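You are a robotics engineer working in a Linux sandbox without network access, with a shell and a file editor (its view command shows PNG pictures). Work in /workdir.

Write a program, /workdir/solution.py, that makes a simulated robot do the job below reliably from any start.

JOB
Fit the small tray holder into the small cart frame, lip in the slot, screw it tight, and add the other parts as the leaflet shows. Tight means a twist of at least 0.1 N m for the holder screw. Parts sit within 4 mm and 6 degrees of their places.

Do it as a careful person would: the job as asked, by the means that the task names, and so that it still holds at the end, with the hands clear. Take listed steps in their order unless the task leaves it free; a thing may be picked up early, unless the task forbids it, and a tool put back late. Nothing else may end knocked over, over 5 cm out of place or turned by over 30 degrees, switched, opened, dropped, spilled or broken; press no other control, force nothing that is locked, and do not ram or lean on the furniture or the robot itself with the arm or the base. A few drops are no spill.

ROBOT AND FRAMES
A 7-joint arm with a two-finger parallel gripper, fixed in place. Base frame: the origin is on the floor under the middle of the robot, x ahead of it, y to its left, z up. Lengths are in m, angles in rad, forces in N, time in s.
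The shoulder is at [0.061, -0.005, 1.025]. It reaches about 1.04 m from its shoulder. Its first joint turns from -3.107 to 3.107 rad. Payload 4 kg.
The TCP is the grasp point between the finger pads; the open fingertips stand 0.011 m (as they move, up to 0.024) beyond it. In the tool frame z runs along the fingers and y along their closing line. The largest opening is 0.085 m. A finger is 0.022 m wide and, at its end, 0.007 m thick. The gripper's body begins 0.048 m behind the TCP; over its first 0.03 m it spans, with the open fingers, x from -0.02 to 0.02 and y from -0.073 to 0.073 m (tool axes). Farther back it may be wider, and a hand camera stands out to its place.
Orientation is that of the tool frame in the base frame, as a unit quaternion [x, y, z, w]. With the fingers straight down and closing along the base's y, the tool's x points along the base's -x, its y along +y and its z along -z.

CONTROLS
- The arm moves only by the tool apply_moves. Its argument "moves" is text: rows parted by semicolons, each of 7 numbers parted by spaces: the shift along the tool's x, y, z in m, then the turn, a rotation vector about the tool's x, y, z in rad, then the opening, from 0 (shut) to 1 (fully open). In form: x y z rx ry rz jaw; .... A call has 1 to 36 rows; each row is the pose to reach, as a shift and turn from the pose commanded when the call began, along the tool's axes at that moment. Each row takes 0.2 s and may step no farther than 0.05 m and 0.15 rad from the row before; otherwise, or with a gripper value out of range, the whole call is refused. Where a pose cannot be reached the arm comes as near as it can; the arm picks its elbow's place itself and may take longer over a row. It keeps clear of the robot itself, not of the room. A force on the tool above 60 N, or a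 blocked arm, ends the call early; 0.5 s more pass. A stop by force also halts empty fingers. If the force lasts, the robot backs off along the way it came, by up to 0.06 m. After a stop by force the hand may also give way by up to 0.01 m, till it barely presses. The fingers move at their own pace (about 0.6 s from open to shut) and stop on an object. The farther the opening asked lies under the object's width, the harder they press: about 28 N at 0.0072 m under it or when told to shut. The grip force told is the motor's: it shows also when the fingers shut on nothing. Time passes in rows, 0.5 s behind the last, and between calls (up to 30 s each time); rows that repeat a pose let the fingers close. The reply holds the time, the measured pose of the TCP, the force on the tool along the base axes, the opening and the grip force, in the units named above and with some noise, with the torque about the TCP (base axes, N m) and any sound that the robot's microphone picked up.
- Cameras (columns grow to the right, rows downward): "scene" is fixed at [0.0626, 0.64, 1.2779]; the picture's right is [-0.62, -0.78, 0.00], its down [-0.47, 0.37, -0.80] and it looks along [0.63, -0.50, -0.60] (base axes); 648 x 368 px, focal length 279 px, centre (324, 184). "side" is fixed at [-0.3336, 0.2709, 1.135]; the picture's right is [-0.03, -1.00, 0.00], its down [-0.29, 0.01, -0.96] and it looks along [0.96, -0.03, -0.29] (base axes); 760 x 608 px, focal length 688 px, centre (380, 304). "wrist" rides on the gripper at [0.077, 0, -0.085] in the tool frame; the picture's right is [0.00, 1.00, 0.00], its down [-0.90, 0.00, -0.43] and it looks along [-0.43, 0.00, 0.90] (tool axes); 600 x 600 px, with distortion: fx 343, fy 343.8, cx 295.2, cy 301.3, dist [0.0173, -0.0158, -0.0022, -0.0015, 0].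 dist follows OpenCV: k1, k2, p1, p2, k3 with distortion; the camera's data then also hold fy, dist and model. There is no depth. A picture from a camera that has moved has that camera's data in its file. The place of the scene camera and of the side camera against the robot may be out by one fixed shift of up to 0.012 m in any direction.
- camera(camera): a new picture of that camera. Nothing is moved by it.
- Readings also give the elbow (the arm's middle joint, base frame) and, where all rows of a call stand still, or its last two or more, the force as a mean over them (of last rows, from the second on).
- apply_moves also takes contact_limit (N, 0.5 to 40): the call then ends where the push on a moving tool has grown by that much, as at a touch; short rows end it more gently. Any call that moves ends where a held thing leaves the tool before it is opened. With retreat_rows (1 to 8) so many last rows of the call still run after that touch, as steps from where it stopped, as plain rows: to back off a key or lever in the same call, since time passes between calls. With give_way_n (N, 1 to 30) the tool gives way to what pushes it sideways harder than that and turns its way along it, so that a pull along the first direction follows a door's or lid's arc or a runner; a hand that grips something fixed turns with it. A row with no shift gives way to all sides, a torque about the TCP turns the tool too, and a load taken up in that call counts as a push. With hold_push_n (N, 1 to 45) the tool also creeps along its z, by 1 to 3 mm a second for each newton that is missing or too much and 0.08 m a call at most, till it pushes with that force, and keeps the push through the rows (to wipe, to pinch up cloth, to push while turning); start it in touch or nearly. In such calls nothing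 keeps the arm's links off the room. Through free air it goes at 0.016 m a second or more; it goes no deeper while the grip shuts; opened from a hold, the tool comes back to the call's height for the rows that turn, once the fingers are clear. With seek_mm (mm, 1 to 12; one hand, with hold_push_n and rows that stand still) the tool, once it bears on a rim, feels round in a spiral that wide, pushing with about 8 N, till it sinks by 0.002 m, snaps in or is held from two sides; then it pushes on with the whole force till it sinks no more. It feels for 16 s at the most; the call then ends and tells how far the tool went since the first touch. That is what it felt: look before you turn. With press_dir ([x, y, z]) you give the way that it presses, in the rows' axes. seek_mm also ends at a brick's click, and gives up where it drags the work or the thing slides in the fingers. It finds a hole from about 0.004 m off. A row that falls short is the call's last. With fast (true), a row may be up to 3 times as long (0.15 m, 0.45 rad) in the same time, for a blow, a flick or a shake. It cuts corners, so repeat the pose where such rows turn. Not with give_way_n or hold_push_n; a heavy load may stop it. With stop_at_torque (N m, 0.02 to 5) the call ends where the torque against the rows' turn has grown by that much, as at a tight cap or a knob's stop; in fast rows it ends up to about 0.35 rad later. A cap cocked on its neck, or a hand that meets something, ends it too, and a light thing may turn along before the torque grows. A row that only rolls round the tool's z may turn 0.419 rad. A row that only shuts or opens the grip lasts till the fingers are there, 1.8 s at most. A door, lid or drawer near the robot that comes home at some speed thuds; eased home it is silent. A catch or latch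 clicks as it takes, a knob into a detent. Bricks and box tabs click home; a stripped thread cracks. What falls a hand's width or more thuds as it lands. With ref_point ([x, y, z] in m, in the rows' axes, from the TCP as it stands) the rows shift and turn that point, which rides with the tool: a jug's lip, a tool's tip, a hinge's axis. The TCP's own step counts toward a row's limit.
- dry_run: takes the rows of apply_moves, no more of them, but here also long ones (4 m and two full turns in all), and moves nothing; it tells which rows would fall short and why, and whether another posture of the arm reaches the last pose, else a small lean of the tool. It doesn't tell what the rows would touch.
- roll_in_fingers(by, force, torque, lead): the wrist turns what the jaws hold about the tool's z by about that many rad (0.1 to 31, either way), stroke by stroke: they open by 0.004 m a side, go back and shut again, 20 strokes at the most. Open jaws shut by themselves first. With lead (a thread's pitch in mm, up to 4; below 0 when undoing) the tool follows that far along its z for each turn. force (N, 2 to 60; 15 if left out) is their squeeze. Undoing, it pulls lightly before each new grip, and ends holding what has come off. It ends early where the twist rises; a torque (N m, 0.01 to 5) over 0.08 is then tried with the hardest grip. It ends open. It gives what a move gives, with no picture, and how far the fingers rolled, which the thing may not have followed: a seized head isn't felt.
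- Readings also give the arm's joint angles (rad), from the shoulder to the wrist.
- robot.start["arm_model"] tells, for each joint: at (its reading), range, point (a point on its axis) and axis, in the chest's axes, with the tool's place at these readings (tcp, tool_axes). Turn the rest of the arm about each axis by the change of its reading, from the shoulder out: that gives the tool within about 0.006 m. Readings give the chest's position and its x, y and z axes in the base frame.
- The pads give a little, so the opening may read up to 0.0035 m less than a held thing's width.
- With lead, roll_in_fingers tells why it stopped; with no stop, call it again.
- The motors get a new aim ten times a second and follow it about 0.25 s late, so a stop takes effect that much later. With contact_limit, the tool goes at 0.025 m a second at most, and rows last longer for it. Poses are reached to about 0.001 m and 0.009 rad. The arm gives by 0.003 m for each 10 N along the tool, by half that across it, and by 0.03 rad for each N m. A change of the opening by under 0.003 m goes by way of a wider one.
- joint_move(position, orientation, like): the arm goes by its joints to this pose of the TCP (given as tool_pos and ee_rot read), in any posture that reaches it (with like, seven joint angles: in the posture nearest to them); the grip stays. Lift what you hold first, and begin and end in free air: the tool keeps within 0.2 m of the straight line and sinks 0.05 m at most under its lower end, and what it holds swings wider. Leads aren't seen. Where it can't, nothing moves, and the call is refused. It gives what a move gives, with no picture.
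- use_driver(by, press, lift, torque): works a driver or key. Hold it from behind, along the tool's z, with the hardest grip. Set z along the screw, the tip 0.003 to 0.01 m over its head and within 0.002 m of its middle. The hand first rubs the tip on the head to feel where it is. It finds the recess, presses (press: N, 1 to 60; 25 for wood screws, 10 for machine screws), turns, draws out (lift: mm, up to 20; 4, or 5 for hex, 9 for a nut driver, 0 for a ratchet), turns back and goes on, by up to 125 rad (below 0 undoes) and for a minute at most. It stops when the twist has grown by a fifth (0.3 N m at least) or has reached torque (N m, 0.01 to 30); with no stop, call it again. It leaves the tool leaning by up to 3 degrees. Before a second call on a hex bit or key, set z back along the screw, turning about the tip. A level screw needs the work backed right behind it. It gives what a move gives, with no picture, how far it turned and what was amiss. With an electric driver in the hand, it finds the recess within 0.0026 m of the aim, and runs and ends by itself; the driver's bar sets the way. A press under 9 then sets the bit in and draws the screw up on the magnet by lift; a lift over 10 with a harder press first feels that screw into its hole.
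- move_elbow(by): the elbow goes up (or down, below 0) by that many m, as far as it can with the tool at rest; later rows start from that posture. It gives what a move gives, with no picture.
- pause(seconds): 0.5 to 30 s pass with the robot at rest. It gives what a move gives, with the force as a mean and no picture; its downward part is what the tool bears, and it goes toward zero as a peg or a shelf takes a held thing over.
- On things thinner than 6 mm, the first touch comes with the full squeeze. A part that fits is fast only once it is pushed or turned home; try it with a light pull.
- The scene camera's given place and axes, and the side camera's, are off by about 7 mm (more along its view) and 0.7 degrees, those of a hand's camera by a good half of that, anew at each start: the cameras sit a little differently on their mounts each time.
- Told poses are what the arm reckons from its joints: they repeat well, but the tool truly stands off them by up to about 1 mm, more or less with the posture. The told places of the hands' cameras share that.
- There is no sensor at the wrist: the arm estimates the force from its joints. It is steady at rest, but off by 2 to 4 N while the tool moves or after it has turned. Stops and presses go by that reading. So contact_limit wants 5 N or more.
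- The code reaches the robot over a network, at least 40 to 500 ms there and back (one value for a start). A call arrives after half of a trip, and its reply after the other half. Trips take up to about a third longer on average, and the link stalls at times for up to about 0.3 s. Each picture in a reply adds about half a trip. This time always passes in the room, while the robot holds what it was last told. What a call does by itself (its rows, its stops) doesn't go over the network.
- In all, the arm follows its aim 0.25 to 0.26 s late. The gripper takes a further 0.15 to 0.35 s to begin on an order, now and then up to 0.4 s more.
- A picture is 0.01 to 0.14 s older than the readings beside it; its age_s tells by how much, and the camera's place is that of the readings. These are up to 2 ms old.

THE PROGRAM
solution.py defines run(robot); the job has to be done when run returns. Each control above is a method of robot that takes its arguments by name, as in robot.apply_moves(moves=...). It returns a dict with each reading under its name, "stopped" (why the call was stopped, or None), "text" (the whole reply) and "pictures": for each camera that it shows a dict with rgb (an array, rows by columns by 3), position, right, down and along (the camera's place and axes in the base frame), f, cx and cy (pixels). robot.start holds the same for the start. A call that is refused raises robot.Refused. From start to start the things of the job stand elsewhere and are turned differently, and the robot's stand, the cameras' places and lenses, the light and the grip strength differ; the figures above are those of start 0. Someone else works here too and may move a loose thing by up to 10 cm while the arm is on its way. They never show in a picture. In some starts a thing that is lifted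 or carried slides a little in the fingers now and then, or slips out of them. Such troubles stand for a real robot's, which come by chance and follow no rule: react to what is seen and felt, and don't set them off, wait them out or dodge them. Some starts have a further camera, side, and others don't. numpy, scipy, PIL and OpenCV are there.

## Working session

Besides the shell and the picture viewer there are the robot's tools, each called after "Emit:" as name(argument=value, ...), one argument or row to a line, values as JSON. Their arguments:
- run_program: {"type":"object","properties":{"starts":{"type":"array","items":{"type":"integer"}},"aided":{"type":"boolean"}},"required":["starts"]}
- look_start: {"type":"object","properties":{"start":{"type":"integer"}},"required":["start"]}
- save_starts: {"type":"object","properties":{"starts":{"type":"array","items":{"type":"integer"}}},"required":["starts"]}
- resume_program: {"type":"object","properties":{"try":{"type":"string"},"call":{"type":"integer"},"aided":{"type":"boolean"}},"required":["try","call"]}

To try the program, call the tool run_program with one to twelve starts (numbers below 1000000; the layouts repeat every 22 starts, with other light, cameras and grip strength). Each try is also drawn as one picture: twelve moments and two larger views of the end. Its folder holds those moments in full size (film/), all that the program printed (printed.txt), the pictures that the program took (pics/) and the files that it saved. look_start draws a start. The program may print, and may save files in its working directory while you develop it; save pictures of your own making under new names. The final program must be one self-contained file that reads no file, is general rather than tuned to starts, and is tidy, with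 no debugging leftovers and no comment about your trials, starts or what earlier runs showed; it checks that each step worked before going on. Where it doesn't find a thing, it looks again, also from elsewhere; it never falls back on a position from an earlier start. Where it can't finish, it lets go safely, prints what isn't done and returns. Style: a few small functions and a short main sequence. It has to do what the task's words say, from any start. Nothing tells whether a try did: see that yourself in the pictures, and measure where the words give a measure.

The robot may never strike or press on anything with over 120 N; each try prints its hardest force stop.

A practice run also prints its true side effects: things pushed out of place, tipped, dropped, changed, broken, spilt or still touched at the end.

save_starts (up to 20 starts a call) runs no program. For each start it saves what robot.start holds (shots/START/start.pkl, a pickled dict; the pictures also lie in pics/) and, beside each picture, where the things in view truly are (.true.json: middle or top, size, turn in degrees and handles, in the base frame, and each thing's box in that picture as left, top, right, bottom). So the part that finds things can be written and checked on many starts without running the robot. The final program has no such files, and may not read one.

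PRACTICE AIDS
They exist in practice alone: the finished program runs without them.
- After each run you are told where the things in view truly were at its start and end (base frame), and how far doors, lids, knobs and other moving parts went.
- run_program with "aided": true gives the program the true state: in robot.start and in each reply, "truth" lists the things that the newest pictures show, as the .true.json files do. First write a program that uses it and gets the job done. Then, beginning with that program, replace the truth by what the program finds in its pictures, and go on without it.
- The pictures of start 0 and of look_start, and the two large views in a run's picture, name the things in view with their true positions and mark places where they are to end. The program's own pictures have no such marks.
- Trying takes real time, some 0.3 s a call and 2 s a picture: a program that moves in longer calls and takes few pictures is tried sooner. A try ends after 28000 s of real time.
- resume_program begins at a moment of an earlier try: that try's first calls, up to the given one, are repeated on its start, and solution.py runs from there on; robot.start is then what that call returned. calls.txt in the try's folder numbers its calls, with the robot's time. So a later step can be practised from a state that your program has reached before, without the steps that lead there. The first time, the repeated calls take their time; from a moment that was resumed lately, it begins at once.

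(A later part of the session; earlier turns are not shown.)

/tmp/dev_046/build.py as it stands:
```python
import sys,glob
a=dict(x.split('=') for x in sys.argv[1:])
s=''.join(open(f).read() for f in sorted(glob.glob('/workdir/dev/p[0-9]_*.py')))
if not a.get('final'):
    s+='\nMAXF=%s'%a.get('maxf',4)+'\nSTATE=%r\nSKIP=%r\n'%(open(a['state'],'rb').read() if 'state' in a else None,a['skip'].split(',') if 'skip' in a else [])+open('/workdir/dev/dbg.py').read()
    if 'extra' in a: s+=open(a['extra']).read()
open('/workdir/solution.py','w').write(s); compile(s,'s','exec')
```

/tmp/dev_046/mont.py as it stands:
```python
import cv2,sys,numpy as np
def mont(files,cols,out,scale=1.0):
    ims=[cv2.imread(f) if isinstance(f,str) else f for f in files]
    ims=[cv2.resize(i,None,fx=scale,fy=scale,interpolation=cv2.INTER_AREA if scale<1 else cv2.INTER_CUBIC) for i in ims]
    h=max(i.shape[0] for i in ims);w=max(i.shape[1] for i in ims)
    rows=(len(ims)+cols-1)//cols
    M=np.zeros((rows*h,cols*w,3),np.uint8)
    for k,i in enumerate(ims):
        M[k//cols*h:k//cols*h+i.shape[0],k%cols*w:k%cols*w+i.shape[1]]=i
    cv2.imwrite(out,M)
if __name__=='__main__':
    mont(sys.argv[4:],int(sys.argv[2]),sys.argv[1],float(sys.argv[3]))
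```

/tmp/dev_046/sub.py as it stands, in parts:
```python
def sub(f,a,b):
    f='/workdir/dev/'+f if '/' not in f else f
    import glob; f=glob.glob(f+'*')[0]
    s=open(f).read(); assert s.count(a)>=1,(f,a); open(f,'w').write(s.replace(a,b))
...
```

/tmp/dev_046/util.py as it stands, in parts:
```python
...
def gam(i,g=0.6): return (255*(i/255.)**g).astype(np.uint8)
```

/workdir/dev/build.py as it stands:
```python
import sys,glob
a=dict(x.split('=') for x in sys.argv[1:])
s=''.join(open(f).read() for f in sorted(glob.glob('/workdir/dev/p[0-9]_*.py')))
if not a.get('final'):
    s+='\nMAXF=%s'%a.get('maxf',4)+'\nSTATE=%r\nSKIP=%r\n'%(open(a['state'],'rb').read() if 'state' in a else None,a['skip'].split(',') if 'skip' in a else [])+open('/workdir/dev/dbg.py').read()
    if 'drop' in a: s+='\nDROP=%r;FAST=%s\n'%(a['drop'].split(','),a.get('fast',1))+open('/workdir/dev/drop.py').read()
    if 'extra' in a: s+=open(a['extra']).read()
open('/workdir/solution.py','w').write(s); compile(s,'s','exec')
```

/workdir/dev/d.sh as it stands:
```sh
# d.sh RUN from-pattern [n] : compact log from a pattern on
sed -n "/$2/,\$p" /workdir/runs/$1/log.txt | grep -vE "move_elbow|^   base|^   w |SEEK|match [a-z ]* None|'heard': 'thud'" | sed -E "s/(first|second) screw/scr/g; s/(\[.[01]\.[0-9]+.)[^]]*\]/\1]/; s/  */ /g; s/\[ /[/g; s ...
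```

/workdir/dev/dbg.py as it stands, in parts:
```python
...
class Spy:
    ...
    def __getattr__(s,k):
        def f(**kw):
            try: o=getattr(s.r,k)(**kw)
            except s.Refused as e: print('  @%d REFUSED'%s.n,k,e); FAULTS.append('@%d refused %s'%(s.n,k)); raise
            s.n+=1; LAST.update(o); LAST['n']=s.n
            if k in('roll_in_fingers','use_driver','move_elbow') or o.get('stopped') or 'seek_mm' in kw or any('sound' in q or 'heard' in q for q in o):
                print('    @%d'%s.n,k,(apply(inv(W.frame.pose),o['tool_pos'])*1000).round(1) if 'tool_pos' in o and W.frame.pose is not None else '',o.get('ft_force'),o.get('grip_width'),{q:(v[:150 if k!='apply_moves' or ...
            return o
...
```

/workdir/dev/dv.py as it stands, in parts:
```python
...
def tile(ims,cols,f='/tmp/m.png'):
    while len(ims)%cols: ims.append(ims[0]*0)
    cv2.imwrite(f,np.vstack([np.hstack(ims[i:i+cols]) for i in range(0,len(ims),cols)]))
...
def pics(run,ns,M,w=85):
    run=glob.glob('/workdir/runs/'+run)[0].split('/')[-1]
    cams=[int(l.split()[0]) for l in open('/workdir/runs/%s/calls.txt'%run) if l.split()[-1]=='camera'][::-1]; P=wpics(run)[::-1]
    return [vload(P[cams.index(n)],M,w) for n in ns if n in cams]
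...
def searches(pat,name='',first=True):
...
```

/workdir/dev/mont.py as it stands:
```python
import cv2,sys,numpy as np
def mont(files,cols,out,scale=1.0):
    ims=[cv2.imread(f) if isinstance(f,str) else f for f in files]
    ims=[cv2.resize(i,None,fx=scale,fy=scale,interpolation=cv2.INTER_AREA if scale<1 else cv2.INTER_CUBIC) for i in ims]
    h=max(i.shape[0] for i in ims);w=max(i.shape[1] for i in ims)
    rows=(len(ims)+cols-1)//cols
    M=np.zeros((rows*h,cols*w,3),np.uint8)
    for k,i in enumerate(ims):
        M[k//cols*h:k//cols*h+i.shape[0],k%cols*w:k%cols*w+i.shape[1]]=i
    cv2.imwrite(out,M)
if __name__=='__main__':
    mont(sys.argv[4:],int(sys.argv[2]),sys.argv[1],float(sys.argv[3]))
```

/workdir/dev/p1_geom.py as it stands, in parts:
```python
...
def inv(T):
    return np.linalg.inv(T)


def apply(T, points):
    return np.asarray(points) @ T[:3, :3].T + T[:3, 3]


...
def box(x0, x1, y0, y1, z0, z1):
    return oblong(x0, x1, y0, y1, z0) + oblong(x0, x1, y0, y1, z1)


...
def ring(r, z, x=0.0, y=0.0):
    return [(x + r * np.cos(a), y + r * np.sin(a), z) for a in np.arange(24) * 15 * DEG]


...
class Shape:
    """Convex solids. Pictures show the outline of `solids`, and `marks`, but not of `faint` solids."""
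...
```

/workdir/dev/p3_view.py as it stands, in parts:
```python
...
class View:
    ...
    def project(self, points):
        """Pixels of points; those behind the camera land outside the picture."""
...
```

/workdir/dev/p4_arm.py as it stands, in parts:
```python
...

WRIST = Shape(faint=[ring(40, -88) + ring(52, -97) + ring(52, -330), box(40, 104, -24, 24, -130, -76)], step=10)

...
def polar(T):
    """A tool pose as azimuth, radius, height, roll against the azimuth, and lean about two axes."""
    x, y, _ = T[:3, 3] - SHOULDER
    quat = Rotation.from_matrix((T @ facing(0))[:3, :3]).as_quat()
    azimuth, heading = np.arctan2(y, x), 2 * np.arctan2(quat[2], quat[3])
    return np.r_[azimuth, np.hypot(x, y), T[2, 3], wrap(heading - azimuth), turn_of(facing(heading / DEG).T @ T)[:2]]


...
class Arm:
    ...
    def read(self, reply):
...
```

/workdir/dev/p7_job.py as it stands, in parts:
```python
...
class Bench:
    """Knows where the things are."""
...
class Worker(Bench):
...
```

```bash
cd /workdir; cat dev/from_case.py; sed -n '/@512 pick/,/@518 FAULT/p' runs/061_start128/log.txt | cut -c1-300; ls runs/061_start128/film; sed -n '512,520p' runs/061_start128/calls.txt
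```

```text
# usage: from_case.py RUN N < body  -> builds solution.py that restores the case at call N and runs body(w)
import sys,pickle,subprocess
run,n=sys.argv[1],int(sys.argv[2])
c=[c for c in pickle.load(open('/workdir/runs/%s/cases.pkl'%run,'rb')) if c['n']<=n and c['name']!='frame'][-1]
open('/tmp/x.py','w').write('''
CASE=pickle.loads(%r)
%s
def steps(w):
    global W; W=w; c=CASE; w.arm.mount[:]=c['mount']; w.robot.n=LAST['n']=%d; w.arm.opening=min(85,w.arm.width)
    for t,T in zip(w.things,c['poses']): t.pose=T
    th=next(t for t in w.things if t.name==c['name'])
    if c['kind']=='hold': w.held=th; w.grip=Grip(c['tool'],c['width'],c['width']+18,0,0); w.arm.opening=0
    return [('x',lambda:body(w))]
'''%(pickle.dumps(c),sys.stdin.read(),n))
subprocess.run('python /workdir/dev/build.py extra=/tmp/x.py',shell=True)
  @512 pick hose clip [-264.8   50.2    8.7] y-29 t90.0 roll/lean [51. -0. 42.] w 27.4
   @515 confirm hose clip 0.91 moved [ 0.   0.   2.5  0.   0.  -0. ] [-262.6   49.     8.7] y-29 t90.0 TRUE d[-1.4  0.3  0.3] t90
    @517 apply_moves [-208.4   20.2   58.3] [-0.6, -1.8, 2.0] 0.0389 {'stopped': 'stopped in row 3: the force on the tool changed by as much a'}
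    @518 apply_moves [-210.    20.9   57.9] [1.4, 0.7, 0.2] 0.0389 {'stopped': 'stopped in row 3: the force on the tool changed by as much a'}
  @518 FAULT something is in the way to the hose clip 
00_0s.png
01_44s.png
02_71s.png
03_134s.png
04_196s.png
05_332s.png
06_478s.png
07_736s.png
08_1026s.png
09_1334s.png
10_1485s.png
11_1700s.png
512 1419.0 s camera
513 1434.0 s apply_moves
514 1438.4 s apply_moves
515 1438.5 s camera
516 1439.7 s apply_moves
517 1440.9 s apply_moves
518 1442.2 s apply_moves
519 1445.0 s apply_moves
520 1446.1 s apply_moves
```

View /workdir/runs/061_start128/film.png

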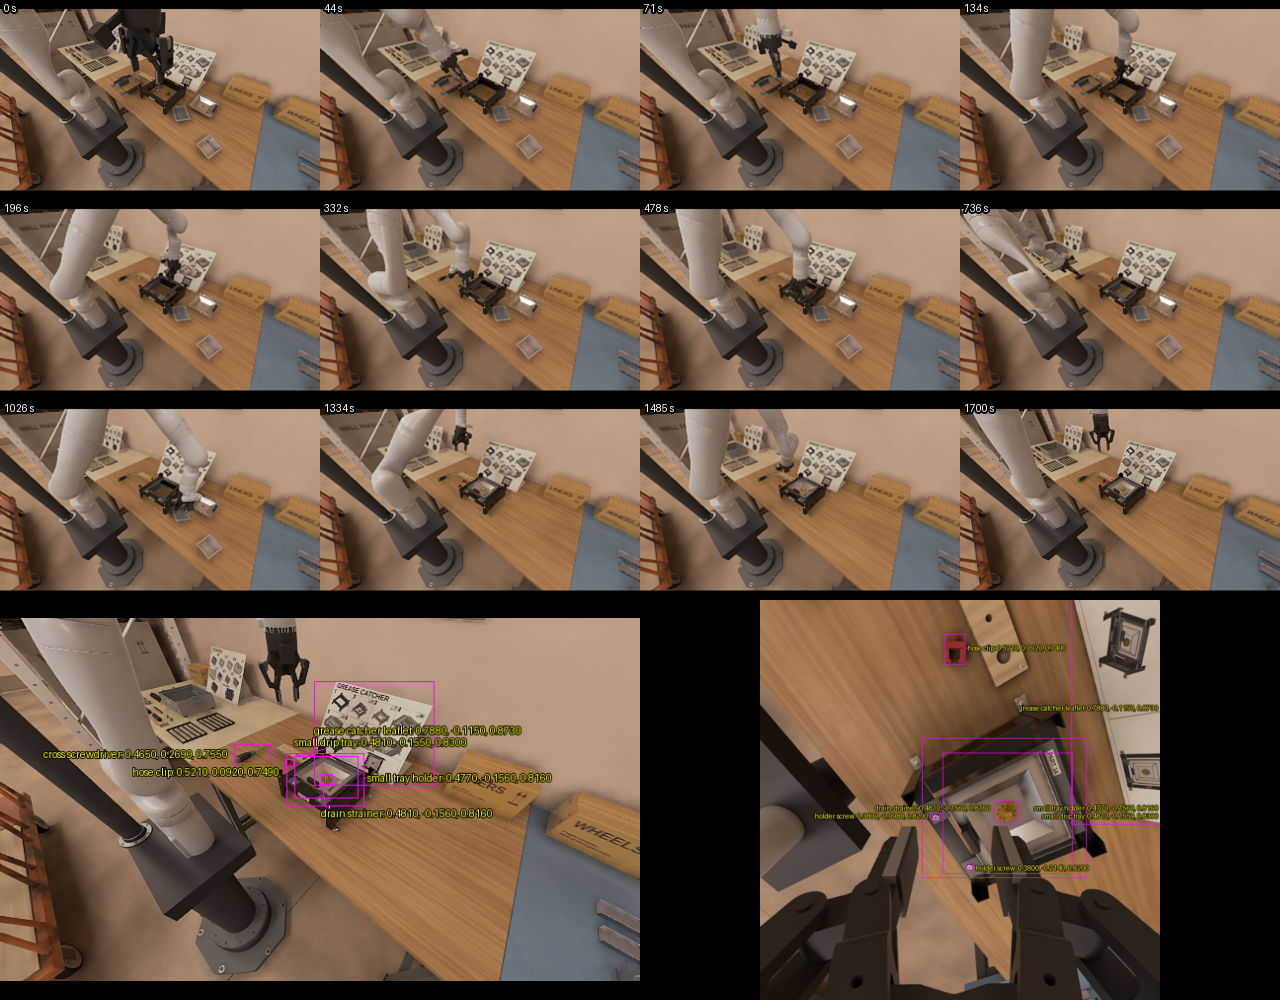

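```bash
cd /workdir; cat > /tmp/a.py <<'E'
import cv2,numpy as np,glob
def crop(f,c,r=110,s=3):
    im=cv2.imread(f); print(im.shape); H,W=im.shape[:2]
    im=cv2.getRectSubPix(im,(2*r,2*r),(c[0]*W/320,c[1]*H/182)); im=(255*(im/255)**0.7).astype('uint8'); return cv2.resize(im,(520,520),interpolation=cv2.INTER_CUBIC)
A=[crop('runs/061_start128/film/10_1485s.png',(145,50),55),crop('runs/061_start128/film/07_736s.png',(90,50),60),crop('runs/061_start124/film/02_65s.png',(90,140),90),
crop('runs/061_start124/film/04_135s.png',(260,100),70),crop('runs/061_start124/film/11_1236s.png',(260,60),100),crop('runs/061_start124/film/10_1043s.png',(270,100),80)]
cv2.imwrite('/tmp/m.png',np.vstack([np.hstack(A[:3]),np.hstack(A[3:])]))
E
python /tmp/a.py
```

```text
(400, 640, 3)
(400, 640, 3)
(400, 640, 3)
(400, 640, 3)
(400, 640, 3)
(400, 640, 3)
```

View /tmp/m.png

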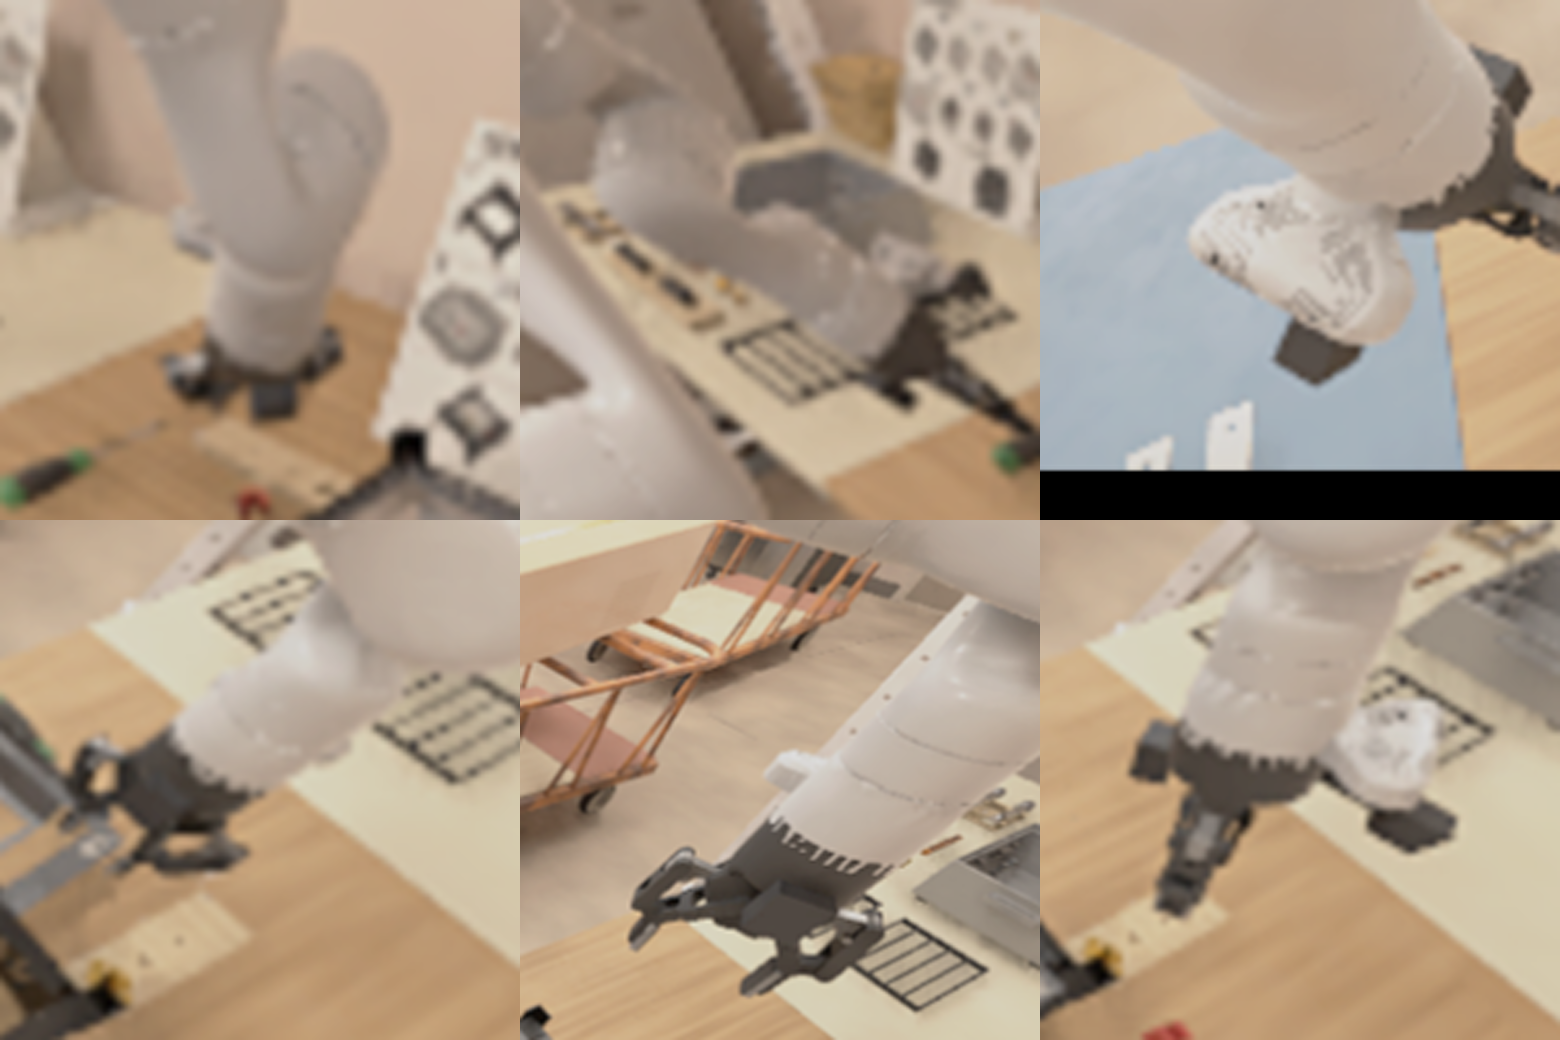

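```bash
cd /workdir; sh dev/d.sh 061_start126 "== clear" 60 170; echo; sh dev/d.sh 061_start129 "== lay in the foil" 30 170
```

```text
== clear the frame @39 t=74 cpu=24
 @39 pick scr [-80 42 0] y-1 t0 [40 -0 40] w 10.6
 @43 confirm scr 0.83 [-80 42 -0] y-1 t0 TRUE d[0 -0 0] t0
 @50 hold scr w10 [] [0 0 -0 -0 -0 0] TRUE d[0 0 0] t2
 @50 over [-303 99 4] y-30 t0 [-4 0 40]
 @52 hold scr w10 [] [-0 -0 -0 -0 -0 0] TRUE d[0 0 0] t2
 release at [-303 98 4] y-30 t0.2
 @57 confirm scr 0.79 [-302 98 4] y-30 t0 TRUE d[-0 0 0] t0
 @58 pick scr [-49 122 0] y-1 t0 [165 -15 -0] w 12.572449864424462
 @63 confirm scr 0.79 [-49 122 0] y-1 t0 TRUE d[-253 -23 4] t0
 @66 apply_moves [-44 132 30] [7.5, -5.2, -2] 0.0221 {stopped: force
 @68 apply_moves [-42 131 30] [29.6, -17.2, -1] 0.0104 {stopped: force
 @69 apply_moves [-42 131 33] [28.6, -20.3, -8] 0.0104 {stopped: force
 @70 apply_moves [-42 130 34] [29.9, -19.4, -5] 0.0104 {stopped: force
 @70 FAULT the hand met something on its way 
 @71 hold scr w10 [0.00] [0 0 0 0 0 -0] TRUE d[-256 -21 0] t0
 @72 apply_moves [-40 130 40] [28.3, -19.4, -2] 0.0104 {stopped: force
 @73 apply_moves [-39 130 40] [28.1, -19.0, -7] 0.0104 {stopped: force
 @73 FAULT the scr cannot be put there as it is held 
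 @74 hold scr w10 [0.00] [-0 0 -0 0 -0 0] TRUE d[-258 -21 -4] t0
 @75 apply_moves [-39 131 44] [3.8, -2.1, -1] 0.0104 {stopped: force
 @76 apply_moves [-40 131 46] [1.8, -3.8, 2] 0.0104 {stopped: force
 @77 apply_moves [-40 131 47] [4.2, -2.9, -0] 0.0104 {stopped: force
 @77 FAULT the scr cannot be put there as it is held 
 @78 apply_moves [-41 131 43] [6.2, -4.0, 1] 0.0104 {stopped: force
 @79 apply_moves [-40 131 42] [10.9,] 0.0104 {stopped: force
 @81 apply_moves [-39 131 45] [3.7, -3.9, 1] 0.0213 {stopped: force
 @82 apply_moves [-39 131 50] [2.8, -3.7, 3] 0.0213 {stopped: force
 @83 apply_moves [-38 130 51] [1.9, -1.0, 1] 0.0213 {stopped: force
 match scr [-47 122 0] y135 t0 0.86/0.39 alt [-49 121 22] y-49 t0 0.72/0.39 TRUE d[0] t0
 @104 pick scr [-47 122 0] y15 t0 [165 -15 0] w 12.563374531225412
 @107 confirm scr 0.72 [-47 122 0] y15 t0 TRUE d[-255 -22 4] t0
 @110 apply_moves [-42 132 30] [9.5, -4.7, -2] 0.0216 {stopped: force
 @117 hold scr w9 [0.61] [-2 0 -1 5 9 -0] TRUE d[-1 -1 2] t12
 @119 hold scr w9 [0.97] [0 -0 0 -0 -0 0] TRUE d[-0 -0 1] t12
 @119 over [148 -13 0] y-74 t11 [90 -15 -0]
 @121 hold scr w9 [0.97] [-0 -0 0 -0 -1 -0] TRUE d[-0 -1 2] t12
 release at [147 -13 0] y-75 t11.4
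 @126 confirm scr 0.69 [148 -13 0] y-74 t11 TRUE d[-450 115 3] t0
 match scr [148 -16 2] y-129 t80 0.92/0.33 alt [126 -42 2] y45 t80 0.56/0.17 TRUE d[0] t81
== fit the holder @135 t=329 cpu=47
 @135 pick tray holder [-291 -86 0] y0 t0 [53 -0 8] w 26
 @139 confirm tray holder 0.91 [-290 -87 0] y0 t0 TRUE d[0 -0 0] t0
 @147 hold tray holder w26 [0.64] [0 0 -4 1 0 -0] TRUE d[-0 0 -0] t1
 @147 over [-0 0 47] y0 t0 [77 1 8]
 @148 apply_moves [4 91 145] [-0.2,] 0 {stopped: the held thing left the tool; the command}
 @148 FAULT the held thing fell 
 @149 FAULT the tray holder left the fingers 
 @149 hold tray holder w0 [0.34] [0 0 0 -0 0 -0] TRUE d[1 16 -37] t0
 match tray holder [0] y1 t0 0.87/0.30 alt [-7 -38 0] y-178 t0 0.19/0.18 TRUE d[0 -0 -0] t0
 @159 pick tray holder [0] y1 t0 [79 -0 8] w 26
 @162 confirm tray holder 0.91 [1 17 47] y1 t0 TRUE d[-0 -0 -0] t0
 @171 hold tray holder w26 [0.91] [0 0 -0 0 -0 0] TRUE d[-0 -0 -0] t0
 @171 over [-0 0 47] y0 t0 [77 1 8]
 @173 hold tray holder w26 [0.89] [-0 0 -0 -0 -0 0] TRUE d[-0 -0 -0] t0
 @175 apply_moves [3 91 110] [-1.5,] 0.026 {stopped: force
 release at [-0] y-0 t0.3
 @180 confirm tray holder 0.92 [0] y0 t0 TRUE d[-0 -1 0] t0
== put in the scr @181 t=448 cpu=77
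 @181 pick scr [-303 98 4] y-30 t0 [12 -0 20] w 10.6

== lay in the foil insert @312 t=1003 cpu=50
 @312 pick foil insert [444 -132 -0] y144 t0 [22 0 20] w 6
 @315 confirm foil insert 0.95 [444 -132 -0] y144 t0 TRUE d[-0 -0 -0] t0
 release at [444 -133 1] y174 t0.3
 @326 confirm foil insert 0.24 [444 -132 0] y174 t0 TRUE d[4 -0 -0] t0
 @327 FAULT the foil insert does not sit as it should 
 match foil insert [448 -133 0] y159 t0 0.94/0.55 alt [620 -330 0] y180 t0 0.24/0.60 TRUE d[0] t0
 @333 pick foil insert [448 -133 0] y159 t0 [-50 -0 30] w 77
 @336 confirm foil insert 0.97 [447 -133 -0] y159 t0 TRUE d[0 -0 -0] t0
 @343 FAULT the foil insert left the fingers 
 @343 hold foil insert w76 [0.22] [-0 0 -0 0 0 0] TRUE d[151 -17 -95] t64
 @460 FAULT the foil insert is not to be seen 
Stopped: the foil insert is not to be seen. Not done: lay in the foil insert, lay on the drip tray, put in the strainer, push in the hose clip.
END calls 461 cpu 153 [@327 the foil insert does not sit as it should, @343 the foil insert left the fingers, @460 the foil insert is not to be seen]
```

```bash
cd /workdir; sed -n '70,100p' dev/dv.py; sed -n '/^Match/,$p' dev/p3_view.py
```

```text
            i=[t.name for t in C].index(c.name); c.C=catalogue(); c.run=run; c.thing=c.C[i]; c.shape=c.thing.shape; c.F=c.poses[0]
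            for t,T in zip(c.C,c.poses): t.pose=T
            c.thing.seats=c.seats; key={'first screw':'r screw','second screw':'r screw','screwdriver':'driver'}.get(c.name,c.name)
            L=[t for t in c.truth or [] if key in t['name']]
            if key=='r screw': o=c.C[21-i]; L=[t for t in L if o.pose is None or norm(t['centre']-o.middle())>.008]
            c.tr=L[0] if L else None; c.p=np.array(c.tr['centre']) if L else None
            if first and any(n==c.name and (p is None and c.p is None or p is not None and c.p is not None and norm(p-c.p)<.002) for n,p in seen): continue
            seen.append((c.name,c.p)); c.others=oth(c.C,c.thing)[:-1]; c.views=lambda c=c: pics(c.run,range(c.n0+1,c.n+1),c.mount.copy()); c.tag='%s@%d'%(run[1:3]+'_'+run[9:],c.n); out.append(c)
    return out
def spot(v,p,size=(240,200),s=4):
    u=v.project(p); im=cv2.getRectSubPix(gam(v.rgb,.7)[:,:,::-1],(int(size[0]/s),int(size[1]/s)),(float(u[0]),float(u[1]))); return cv2.resize(im,size,interpolation=cv2.INTER_CUBIC)
Match = namedtuple("Match", "pose share score")
WOOD_LEVELS = 0, 14  # mm: the bench and the block
METAL_LEVELS = 22, 48.5, 67, 86.4  # mm: the floors of cup, holder and tray, the ears and rails


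def fit(shape, T, views, others=(), play=ON_BENCH, about=None, reach=8, mount_play=RIGID):
    """Lay a shape's outline on the edges in the views; returns its pose and the share of outline confirmed.

    `play` is how far the pose may be off (mm along, degrees round the axes of `about`), and `mount_play`
    the same for the camera on its mount, which is corrected in place. Edges are sought within `reach` pixels.
    """
    scale = np.r_[play, mount_play] * np.tile(np.repeat([MM, DEG], 3), 2)
    about = pose(T[:3, 3]) if about is None else about
    total, share = np.zeros(12), 0.0
    for pixels_off in [r for r in (24, 16, 12, 8, 8, 5, 5, 3, 3, 2, 2) if r <= reach]:
        slopes, misses, strengths, slack = [], [], [], []
        for view in views:
            points, across, found, strength = view.edges(shape, T, pixels_off, others)
            points = apply(T, points)
            pixels = view.project(points)
            push = np.stack([((view.project(points + e * 1e-5) - pixels) * across).sum(1) / 1e-5 for e in np.eye(3)], 1)
            slopes.append(np.hstack([sign * part @ U[:3, :3] for sign, U in ((1, about), (-1, view.camera))
                                     for part in (push, np.cross(points - U[:3, 3], push))]))
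            misses.append(((found - pixels) * across).sum(1))
            strengths.append(strength)
            slack.append(np.maximum(1.2, norm(push) * 0.65 * MM) * np.clip(strength / 0.25, 1, 1.6))
        slope, miss, strength = np.vstack(slopes) * scale, np.concatenate(misses), np.concatenate(strengths)
        if len(miss) < 10:
            return T, 0.0
        weight = np.clip(strength / 0.08, 0, 1) ** 2 / (1 + (3 * miss / pixels_off) ** 2)
        step = np.linalg.solve((slope.T * weight) @ slope + np.eye(12), (slope.T * weight) @ miss - total)
        total += step
        step *= scale
        T = about @ pose(step[:3], step[3:6]) @ inv(about) @ T
        views[0].mount[:] = views[0].mount @ pose(step[6:9], step[9:])
        share = np.mean((abs(miss) < np.concatenate(slack)) & (strength > 0.035))
    return T, share


def plan_view(views, images, masks, grid, ground):
    """How much each point of a level grid stands out from the ground in images made from the views, from 0 to 1."""
    total, weights = np.zeros(grid.shape[:2]), 0.05
    for view, image, mask in zip(views, images, masks):
        pixels, sight = view.project(grid), view.camera[:3, 3] - grid
        weight = ground * sample(mask, pixels) * (sight[..., 2] / norm(sight) ** 2) ** 4
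        if weight.any():
            value = sample(image, pixels)
            total += weight * np.clip(value - np.median(value[weight > 0.2 * weight.max()]), -0.1, 1)
            weights = weights + weight
    return np.float32(total / weights)


def stencil(shape, T, cell):
    """A filter that rewards a shape's footprint and penalises a band round it."""
    half = int(shape.radius / cell) + 7
    inside = np.zeros((2 * half + 1,) * 2, np.float32)
    for solid in shape.solids:
        cv2.fillConvexPoly(inside, cv2.convexHull((apply(T, solid)[:, :2] / cell + half).round().astype(np.int32)), 1)
    band = cv2.dilate(inside, cv2.getStructuringElement(cv2.MORPH_ELLIPSE, (9, 9))) - inside
    return inside / inside.sum() - band / band.sum()


def flats(grid, others, overhang):
    """Which points of a level grid lie on a flat top of one of the others, or within so many cells of one."""
    def within(points, margin):
        return np.any([shape.cuts(*[apply(inv(T), points.reshape(-1, 3))] * 2, margin) for shape, T in others], axis=0)

    tops = within(grid - 1.3 * MM * UP, 1.8 * MM) & ~within(grid + 3 * MM * UP, 0)
    return cv2.dilate(cv2.erode(np.uint8(tops).reshape(grid.shape[:2]), None, iterations=3), None, iterations=3 + overhang)


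def candidates(thing, rest, views, area, others):
    """The likeliest spots for a thing lying as in `rest` within a level area (pose, half sizes).

    Each comes with how like its footprint the blot there is, and how strong.
    """
    middle, half_x, half_y = area
    cell, raised = np.clip(thing.shape.radius / 15, MM, 4 * MM), middle[2, 3] > BENCH_Z + MM
    x, y = np.meshgrid(np.arange(-half_x, half_x, cell), np.arange(-half_y, half_y, cell))
    grid = apply(middle, np.dstack([x, y, 0 * x]))
    masks = [view.uncovered(others, raised * (middle[2, 3] + 3 * MM)) for view in views]
    ground = flats(grid, others, 0 if thing.shiny else 15) if raised else 1
    if thing.shiny and middle[2, 3] > BENCH_Z + 20 * MM:
        images = [view.glints(others) for view in views]
    else:
        images = [view.tones @ np.float32(thing.tint) for view in views]
    plan = plan_view(views, images, masks, grid + (0.5 if thing.blurs(rest) else thing.level) * thing.top(rest) * UP, ground)
    headings = [deg(z=a) for a in range(0, thing.period(rest), 6)]
    stencils = [stencil(thing.shape, T @ rest, cell) for T in headings]
    scores = np.array([cv2.filter2D(plan, -1, s, borderType=cv2.BORDER_CONSTANT) for s in stencils])
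    best, heading = scores.max(0), scores.argmax(0)
    for _ in range(5):
        at = np.unravel_index(best.argmax(), best.shape)
        footprint = cv2.GaussianBlur(np.float32(stencils[heading[at]] > 0), (0, 0), 1)
        blot = cv2.getRectSubPix(plan, footprint.shape, np.float32(at[::-1]))
        likeness = cv2.matchTemplate(blot, footprint, cv2.TM_CCOEFF_NORMED).item()
        yield middle @ pose((x[at], y[at], 0)) @ headings[heading[at]], likeness, best[at]
        best[np.hypot(x - x[at], y - y[at]) < 12 * MM] = -1


def nearest_views(views, shape, T, others):
    """The three views that show most of a shape."""
    points = apply(T, shape.points[::len(shape.points) // 40 + 1])
    return sorted(views, key=lambda v: -v.sees(points, others).sum() / norm((v.camera - T)[:3, 3]) ** 2)[:3]


def matches(thing, rests, views, area, others):
    """Poses within a level area that look like a thing."""
    play = ON_BENCH if area[0][2, 3] < BENCH_Z + MM else ANYHOW
    for rest in rests:
        for spot, likeness, score in candidates(thing, rest, views, area, others):
            if thing.blurs(rest):
                yield Match(spot @ rest, likeness, score)
            elif score > thing.least:
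                near = nearest_views(views, thing.shape, spot @ rest, others)
                for turn in range(0, thing.period(rest), 90):
                    yield Match(*fit(thing.shape, spot @ deg(z=turn) @ rest, near, others, play, spot), score)


def edge_distances(edges, direction):
    """For eight directions, how far each pixel is from an edge that runs that way."""
    elsewhere = [(edges == 0) | (abs(np.angle(direction / 1j ** (k / 2))) > 0.7) for k in range(8)]
    return np.array([cv2.distanceTransform(np.uint8(mask), cv2.DIST_L2, 3) for mask in elsewhere])


def scattered(poses, count, shift, turn):
    """So many random poses round each given one, by about so many mm and degrees."""
    poses = np.repeat(poses, count, axis=0)
    poses[:, :3, :3] = Rotation.from_rotvec(np.random.normal(0, turn, (len(poses), 3)) * DEG).as_matrix() @ poses[:, :3, :3]
    poses[:, :3, 3] += np.random.normal(0, shift, (len(poses), 3)) * MM
    return poses


def tumbles(shape, T, point, views, others):
    """Guesses at how a shape lies near a point after a fall from a pose: a swarm of poses climbs toward the edges in the views."""
    maps, index = [edge_distances(*view.new_edges(others)) for view in views], shape.outline(apply(inv(T), T[:3, 3] + [0.05, 0.03, 0.4]))
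    index = index[np.linspace(0, len(index) - 1, 70).astype(int)]
    ends = (shape.points[index] - shape.middle + [[[0]], [[MM]]] * shape.tangents[index]).reshape(-1, 3)

    def support(poses, blur):
        points, total = ends @ poses[:, :3, :3].transpose(0, 2, 1) + poses[:, None, :3, 3], 0
        for view, distances in zip(views, maps):
            a, b = np.split(view.project(points), 2, axis=1)
            column, row = np.clip(a.round().astype(int), 0, np.array(distances.shape[:0:-1]) - 1).T
            direction = np.rint(np.arctan2(*(b - a).T[::-1]) * 8 / np.pi).astype(int) % 8
            total += np.sqrt(np.exp(-(distances[direction, row, column] / blur) ** 2).mean(0))
        return total * (points[..., 2].min(1) > BENCH_Z - 5 * MM)

    swarm = scattered([pose((*point[:2], BENCH_Z + 55 * MM), turn_of(T))], 30000, (70, 70, 30), (25, 25, 45))
    worth = np.concatenate([support(part, 25) for part in np.split(swarm, 10)])
    for count, step in ((500, 14), (400, 12), (300, 10), (200, 8), (150, 6), (100, 4), (60, 3), (30, 2)):
        parents = swarm[np.argsort(-worth)[:count]]
        swarm = scattered(parents, 24, 0.7 * step, 0.6 * step)
        swarm[::24] = parents
        worth = support(swarm, 1.4 * step)
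        best = 24 * np.arange(count) + worth.reshape(count, 24).argmax(1)
        swarm, worth = swarm[best], worth[best]
    return swarm @ pose(-shape.middle)


def by_green_ends(point, views):
    """Guesses at how the screwdriver lies near a point, from the two green ends of its handle."""
    cell, corner = 5 * MM, np.r_[point[:2] - 0.3, BENCH_Z]
    grid = corner + cell * np.indices((120, 120, 46)).reshape(3, 120, -1).transpose(1, 2, 0)
    votes = sum(view.sees(grid) * (sample(view.tones, view.project(grid))[..., 1] < -0.2) for view in views)
    labels, count = ndimage.label(votes.reshape(120, 120, 46) > 1)
    spots = corner + cell * np.reshape(ndimage.center_of_mass(labels, labels, range(1, min(count, 8) + 1)), (-1, 3))
    for collar, butt in permutations(spots, 2):
        if 50 < norm(butt - collar) / MM < 110:
            yield pose((collar + butt) / 2, np.pi * unit(unit(butt - collar) + UP)) @ mm(z=-155)


def askew(shape, guesses, views, others):
    """Matches that lean on something at any angle, starting from guessed poses."""
    found = [fit(shape, T, views, others, ANYHOW, reach=24) for T in guesses]
    for T, _ in sorted(found, key=lambda pair: -pair[1])[:8]:
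        for _ in range(4):
            T, share = fit(shape, T, views, others, ANYHOW, reach=24)
            if share > 0.7 and touching((shape, T), others, 5) and not touching((shape, T), others[:1], -4):
                yield Match(T, share, 0.3)


def in_hole(T, seat):
    """Whether the axis of a small thing runs through the mouth of its seat."""
    return T[2, 2] > 0.7 and norm(apply(inv(T) @ seat, 8 * MM * UP)[:2]) < 3.5 * MM


def possible(thing, T, views, others):
    """Whether a thing may be at a pose: in sight, over the bench, not face down in another, no pan on its edge."""
    points = apply(T, thing.shape.points)
    low = points[points[:, 2].argmin()]
    core = np.array([low + 4 * MM * UP, apply(T, thing.shape.middle)])
    if low[2] < BENCH_Z - 4 * MM or (thing.drags and T[2, 2] < 0.62):
        return False
    if T[2, 2] < -0.3 and any(shape.cuts(*apply(inv(U), core)[:, None], 0) for shape, U in others):
        return False
    part = 0.6 if thing.drags and not upright(T) else 0.3
    return any(len(view.outline(thing.shape, T, others)) > part * len(thing.shape.outline(apply(inv(T), view.camera[:3, 3])))
               for view in views)


def best_match(thing, found, views, others):
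    """The best of the matches for a thing, or None if none is good enough."""
    good = [m for m in found if m.share > thing.clear and m.share * m.score > thing.least and possible(thing, m.pose, views, others)]
    return max(good, key=lambda m: m.share ** 2 * m.score, default=None)


def search(thing, point, fell_here, views, others):
    """The best match for a thing round a point: in a seat, on some flat, or askew where it fell."""
    def on_levels(levels, half):
        areas = [(pose((*point[:2], BENCH_Z + level * MM)), half, half) for level in levels]
        return [match for area in areas for match in matches(thing, [*thing.rests, *thing.falls], views, area, others)]

    shape, lean = thing.shape, 4 * thing.small
    seats = [T for T in thing.seats if norm((T[:3, 3] - point)[:2]) < 0.15][-1:]
    found = [Match(*fit(shape, T, views, others, (2, 2, 0, lean, lean, 3), reach=12), 0.6) for T in seats]
    found += on_levels(WOOD_LEVELS + METAL_LEVELS * (not thing.shiny) if thing.small else [0], 0.16 + shape.radius)
    match = best_match(thing, found, views, others)
    if match and match.share > 0.78:
        return match
    for seat in seats * fell_here:
        guesses = [U @ pose(-shape.middle) for k in (0.3, 1) for U in scattered([seat @ pose(shape.middle)], 20, 5 * k, 20 * k)]
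        found += [m for m in askew(shape, guesses, views, others) if not thing.small or in_hole(m.pose, seat)]
    if not thing.small:
        guesses = by_green_ends(point, views) if shape is DRIVER else tumbles(shape, thing.pose, point, views, others)
        found += askew(shape, guesses, views, others)
    elif thing.shiny and fell_here:
        found += on_levels(METAL_LEVELS, 0.05)
    return best_match(thing, found, views, others)
```

```bash
cd /workdir; cat > /tmp/a.py <<'E'
exec(open('/workdir/dev/dv.py').read())
S=searches('061_start129','foil',False)
p=np.array([0.563,-0.408,0.782]); c=S[-1]; print(apply(inv(c.F),p)*1000)
ims=[]
for v in pics('061_start129',range(343,461),c.mount):
    u=v.project(p[None])[0]
    if 60<u[0]<540 and 60<u[1]<420: ims.append(cv2.resize(cv2.getRectSubPix(gam(v.rgb,.8)[:,:,::-1].copy(),(220,220),(float(u[0]),float(u[1]))),(380,380),interpolation=cv2.INTER_CUBIC))
tile(ims[:6],3)
E
python /tmp/a.py
```

```text
[151.39 -16.14  42.  ]
```

View /tmp/m.png

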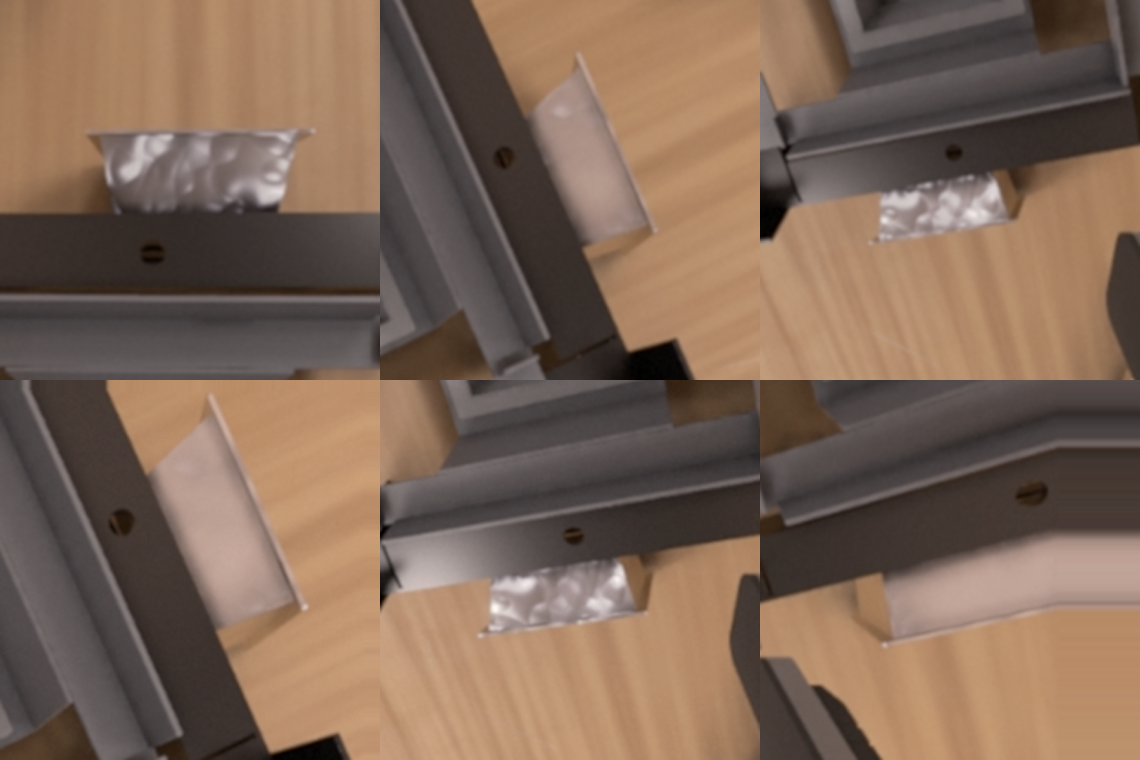

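```bash
cd /workdir; cat > /tmp/e.py <<'E'
exec(open('/workdir/dev/sub.py').read())
sub('dev/p4_arm.py','''WRIST = Shape(faint=[ring(40, -88) + ring(52, -97) + ring(52, -330), box(40, 104, -24, 24, -130, -76)], step=10)''',
'''WRIST = Shape(faint=[ring(40, -88) + ring(52, -97) + ring(52, -330), box(-66, -36, -22, 22, -128, -82),
                     box(40, 104, -24, 24, -130, -76), box(40, 96, -48, 48, -160, -112)], step=10)''')
sub('dev/dbg.py','''            if k in('roll_in''','''            if k=='apply_moves' and any(q.startswith('out of reach') for q in o): print('    @%d SHORT'%s.n,np.round(o['joint angles'],2).tolist(),{q:str(v)[:160] for q,v in o.items() if 'row' in q or 'reach' in q})
            if k in('roll_in''')
E
cat dev/sub.py; python /tmp/e.py; ls runs/061_start124/state*; cat dev/build.py
```

```text
def sub(f,a,b):
    f='/workdir/dev/'+f if '/' not in f else f
    import glob; f=glob.glob(f+'*')[0]
    s=open(f).read(); assert s.count(a)>=1,(f,a); open(f,'w').write(s.replace(a,b))
def cut(f,a,z,b):
    import glob; f=glob.glob('/workdir/dev/'+f+'*')[0]
    s=open(f).read(); i=s.index(a); j=s.index(z,i) if z else len(s); open(f,'w').write(s[:i]+b+s[j:])
runs/061_start124/state_000.pkl
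runs/061_start124/state_041.pkl
runs/061_start124/state_060.pkl
runs/061_start124/state_080.pkl
runs/061_start124/state_120.pkl
runs/061_start124/state_160.pkl
import sys,glob
a=dict(x.split('=') for x in sys.argv[1:])
s=''.join(open(f).read() for f in sorted(glob.glob('/workdir/dev/p[0-9]_*.py')))
if not a.get('final'):
    s+='\nMAXF=%s'%a.get('maxf',4)+'\nSTATE=%r\nSKIP=%r\n'%(open(a['state'],'rb').read() if 'state' in a else None,a['skip'].split(',') if 'skip' in a else [])+open('/workdir/dev/dbg.py').read()
    if 'drop' in a: s+='\nDROP=%r;FAST=%s\n'%(a['drop'].split(','),a.get('fast',1))+open('/workdir/dev/drop.py').read()
    if 'extra' in a: s+=open(a['extra']).read()
open('/workdir/solution.py','w').write(s); compile(s,'s','exec')
```

```bash
cd /workdir; cat > /tmp/x.py <<'E'
_route=Bench.route
def route(s,goal):
    r=_route(s,goal); print('   route',np.round(polar(s.arm.aim),2).tolist(),[np.round(polar(T),2).tolist() for T in r],np.round(s.arm.joints,2).tolist()); return r
Bench.route=route
def let_go(s): raise RuntimeError('stop')
Worker.let_go=let_go
E
python dev/build.py state=runs/061_start124/state_160.pkl extra=/tmp/x.py maxf=1
```

```text
(no output)
```

Emit:
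resume_program(
  try="061_start124",
  call=160,
  aided=true,
)

```text
start 124: the program ran to its end; ended at 690 s after 15 calls; force stops 0; side effects: gc driver is still touched; picture: runs/062_start124/film.png
truly, at the start (base frame, m): small tray holder middle [0.537, -0.082, 0.769], turned -130.0 degrees; grease cup middle [0.205, -0.356, 0.755], turned 136.0 degrees; foil insert middle [0.134, -0.483, 0.756], turned 138.0 degrees; small drip tray middle [0.315, -0.575, 0.763], turned -92.0 degrees; drain strainer middle [0.476, -0.244, 0.754], turned 157.0 degrees; holder screw middle [0.777, -0.063, 0.751], turned -27.0 degrees; hose clip middle [0.703, -0.298, 0.757], turned 130.0 degrees
truly, at the end (base frame, m): small tray holder middle [0.439, -0.304, 0.816], turned -135.0 degrees; grease cup middle [0.205, -0.356, 0.755], turned 136.0 degrees; foil insert middle [0.134, -0.483, 0.756], turned 138.0 degrees; small drip tray middle [0.315, -0.575, 0.763], turned -92.0 degrees; drain strainer middle [0.658, -0.232, 0.761], turned 95.0 degrees; holder screw middle [0.411, -0.197, 0.82], turned -55.0 degrees; holder screw middle [0.329, -0.279, 0.82], turned -119.0 degrees; hose clip middle [0.703, -0.298, 0.757], turned 130.0 degrees; cross screwdriver middle [0.478, -0.284, 1.012], turned -65.0 degrees; grease catcher leaflet middle [0.654, -0.554, 0.873], turned -134.0 degrees
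END calls 174 ['@174 refused joint_move', 'CRASH']
```

```bash
cd /workdir; cut -c1-700 runs/062_start124/log.txt | head -20
```

```text
== tighten the screws @160 t=0 cpu=1
  @0 pick screwdriver [-355.8    3.5    4.7] y-90 t86.7 roll/lean [-52.  -0.  60.] w 33
   route [-0.79, 0.38, 0.9, 1.43, 0.01, 0.0] [[-0.79, 0.38, 1.07, 1.43, 0.01, 0.0], [0.18, 0.48, 1.07, -0.97, -0.0, 1.05], [0.18, 0.5, 0.88, -0.97, -0.0, 1.05]] [-0.93, 0.39, -0.16, 1.92, 0.08, 0.85, 1.36]
    @164 move_elbow [-357.4 -199.1  142. ] [-5.0, 2.4, -2.4] 0.0499 {'out of reach, approached as far as the arm can': 'row 1'}
   @166 confirm screwdriver 0.89 moved [ 0.1  0.6  1.3 -0.1  0.   0. ] [-355.3    2.2    4.7] y-90 t86.7 TRUE d[-1.1  2.2  4.4] t0
   w 33.6 f 24.0
   route [0.12, 0.52, 0.89, -0.91, -0.0, 1.05] [[0.12, 0.48, 1.07, -0.91, -0.0, 0.52], [-0.9, 0.48, 1.07, -0.4, 0.01, -0.22], [-0.9, 0.49, 1.03, -0.4, 0.01, -0.43]] [-2.0, -0.92, -2.31, 1.97, 1.06, 0.45, -2.38]
    @173 SHORT [-3.06, -0.79, -1.57, 1.26, -0.83, 1.76, 0.12] {'out of reach, approached as far as the arm can': 'row 9 (row 9: joint 1 at its end (1 is at the shoulder); short by 0.01 m and 0.017 rad)'}
  @174 REFUSED joint_move it found no way there; nothing moved
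File "solution.py", line 1547, in run
    todo[0][1]()
    f()
  File "solution.py", line 1533, in <lambda>
    ("tighten the screws", lambda: w.attempt(w.drive_screws, w.driver)),
  File "solution.py", line 1447, in attempt
    self.let_go()
  File "solution.py", line 1655, in let_go
    def let_go(s): raise RuntimeError('stop')
RuntimeError: stop
END calls 174 cpu 2 ['@174 refused joint_move', 'CRASH']
```

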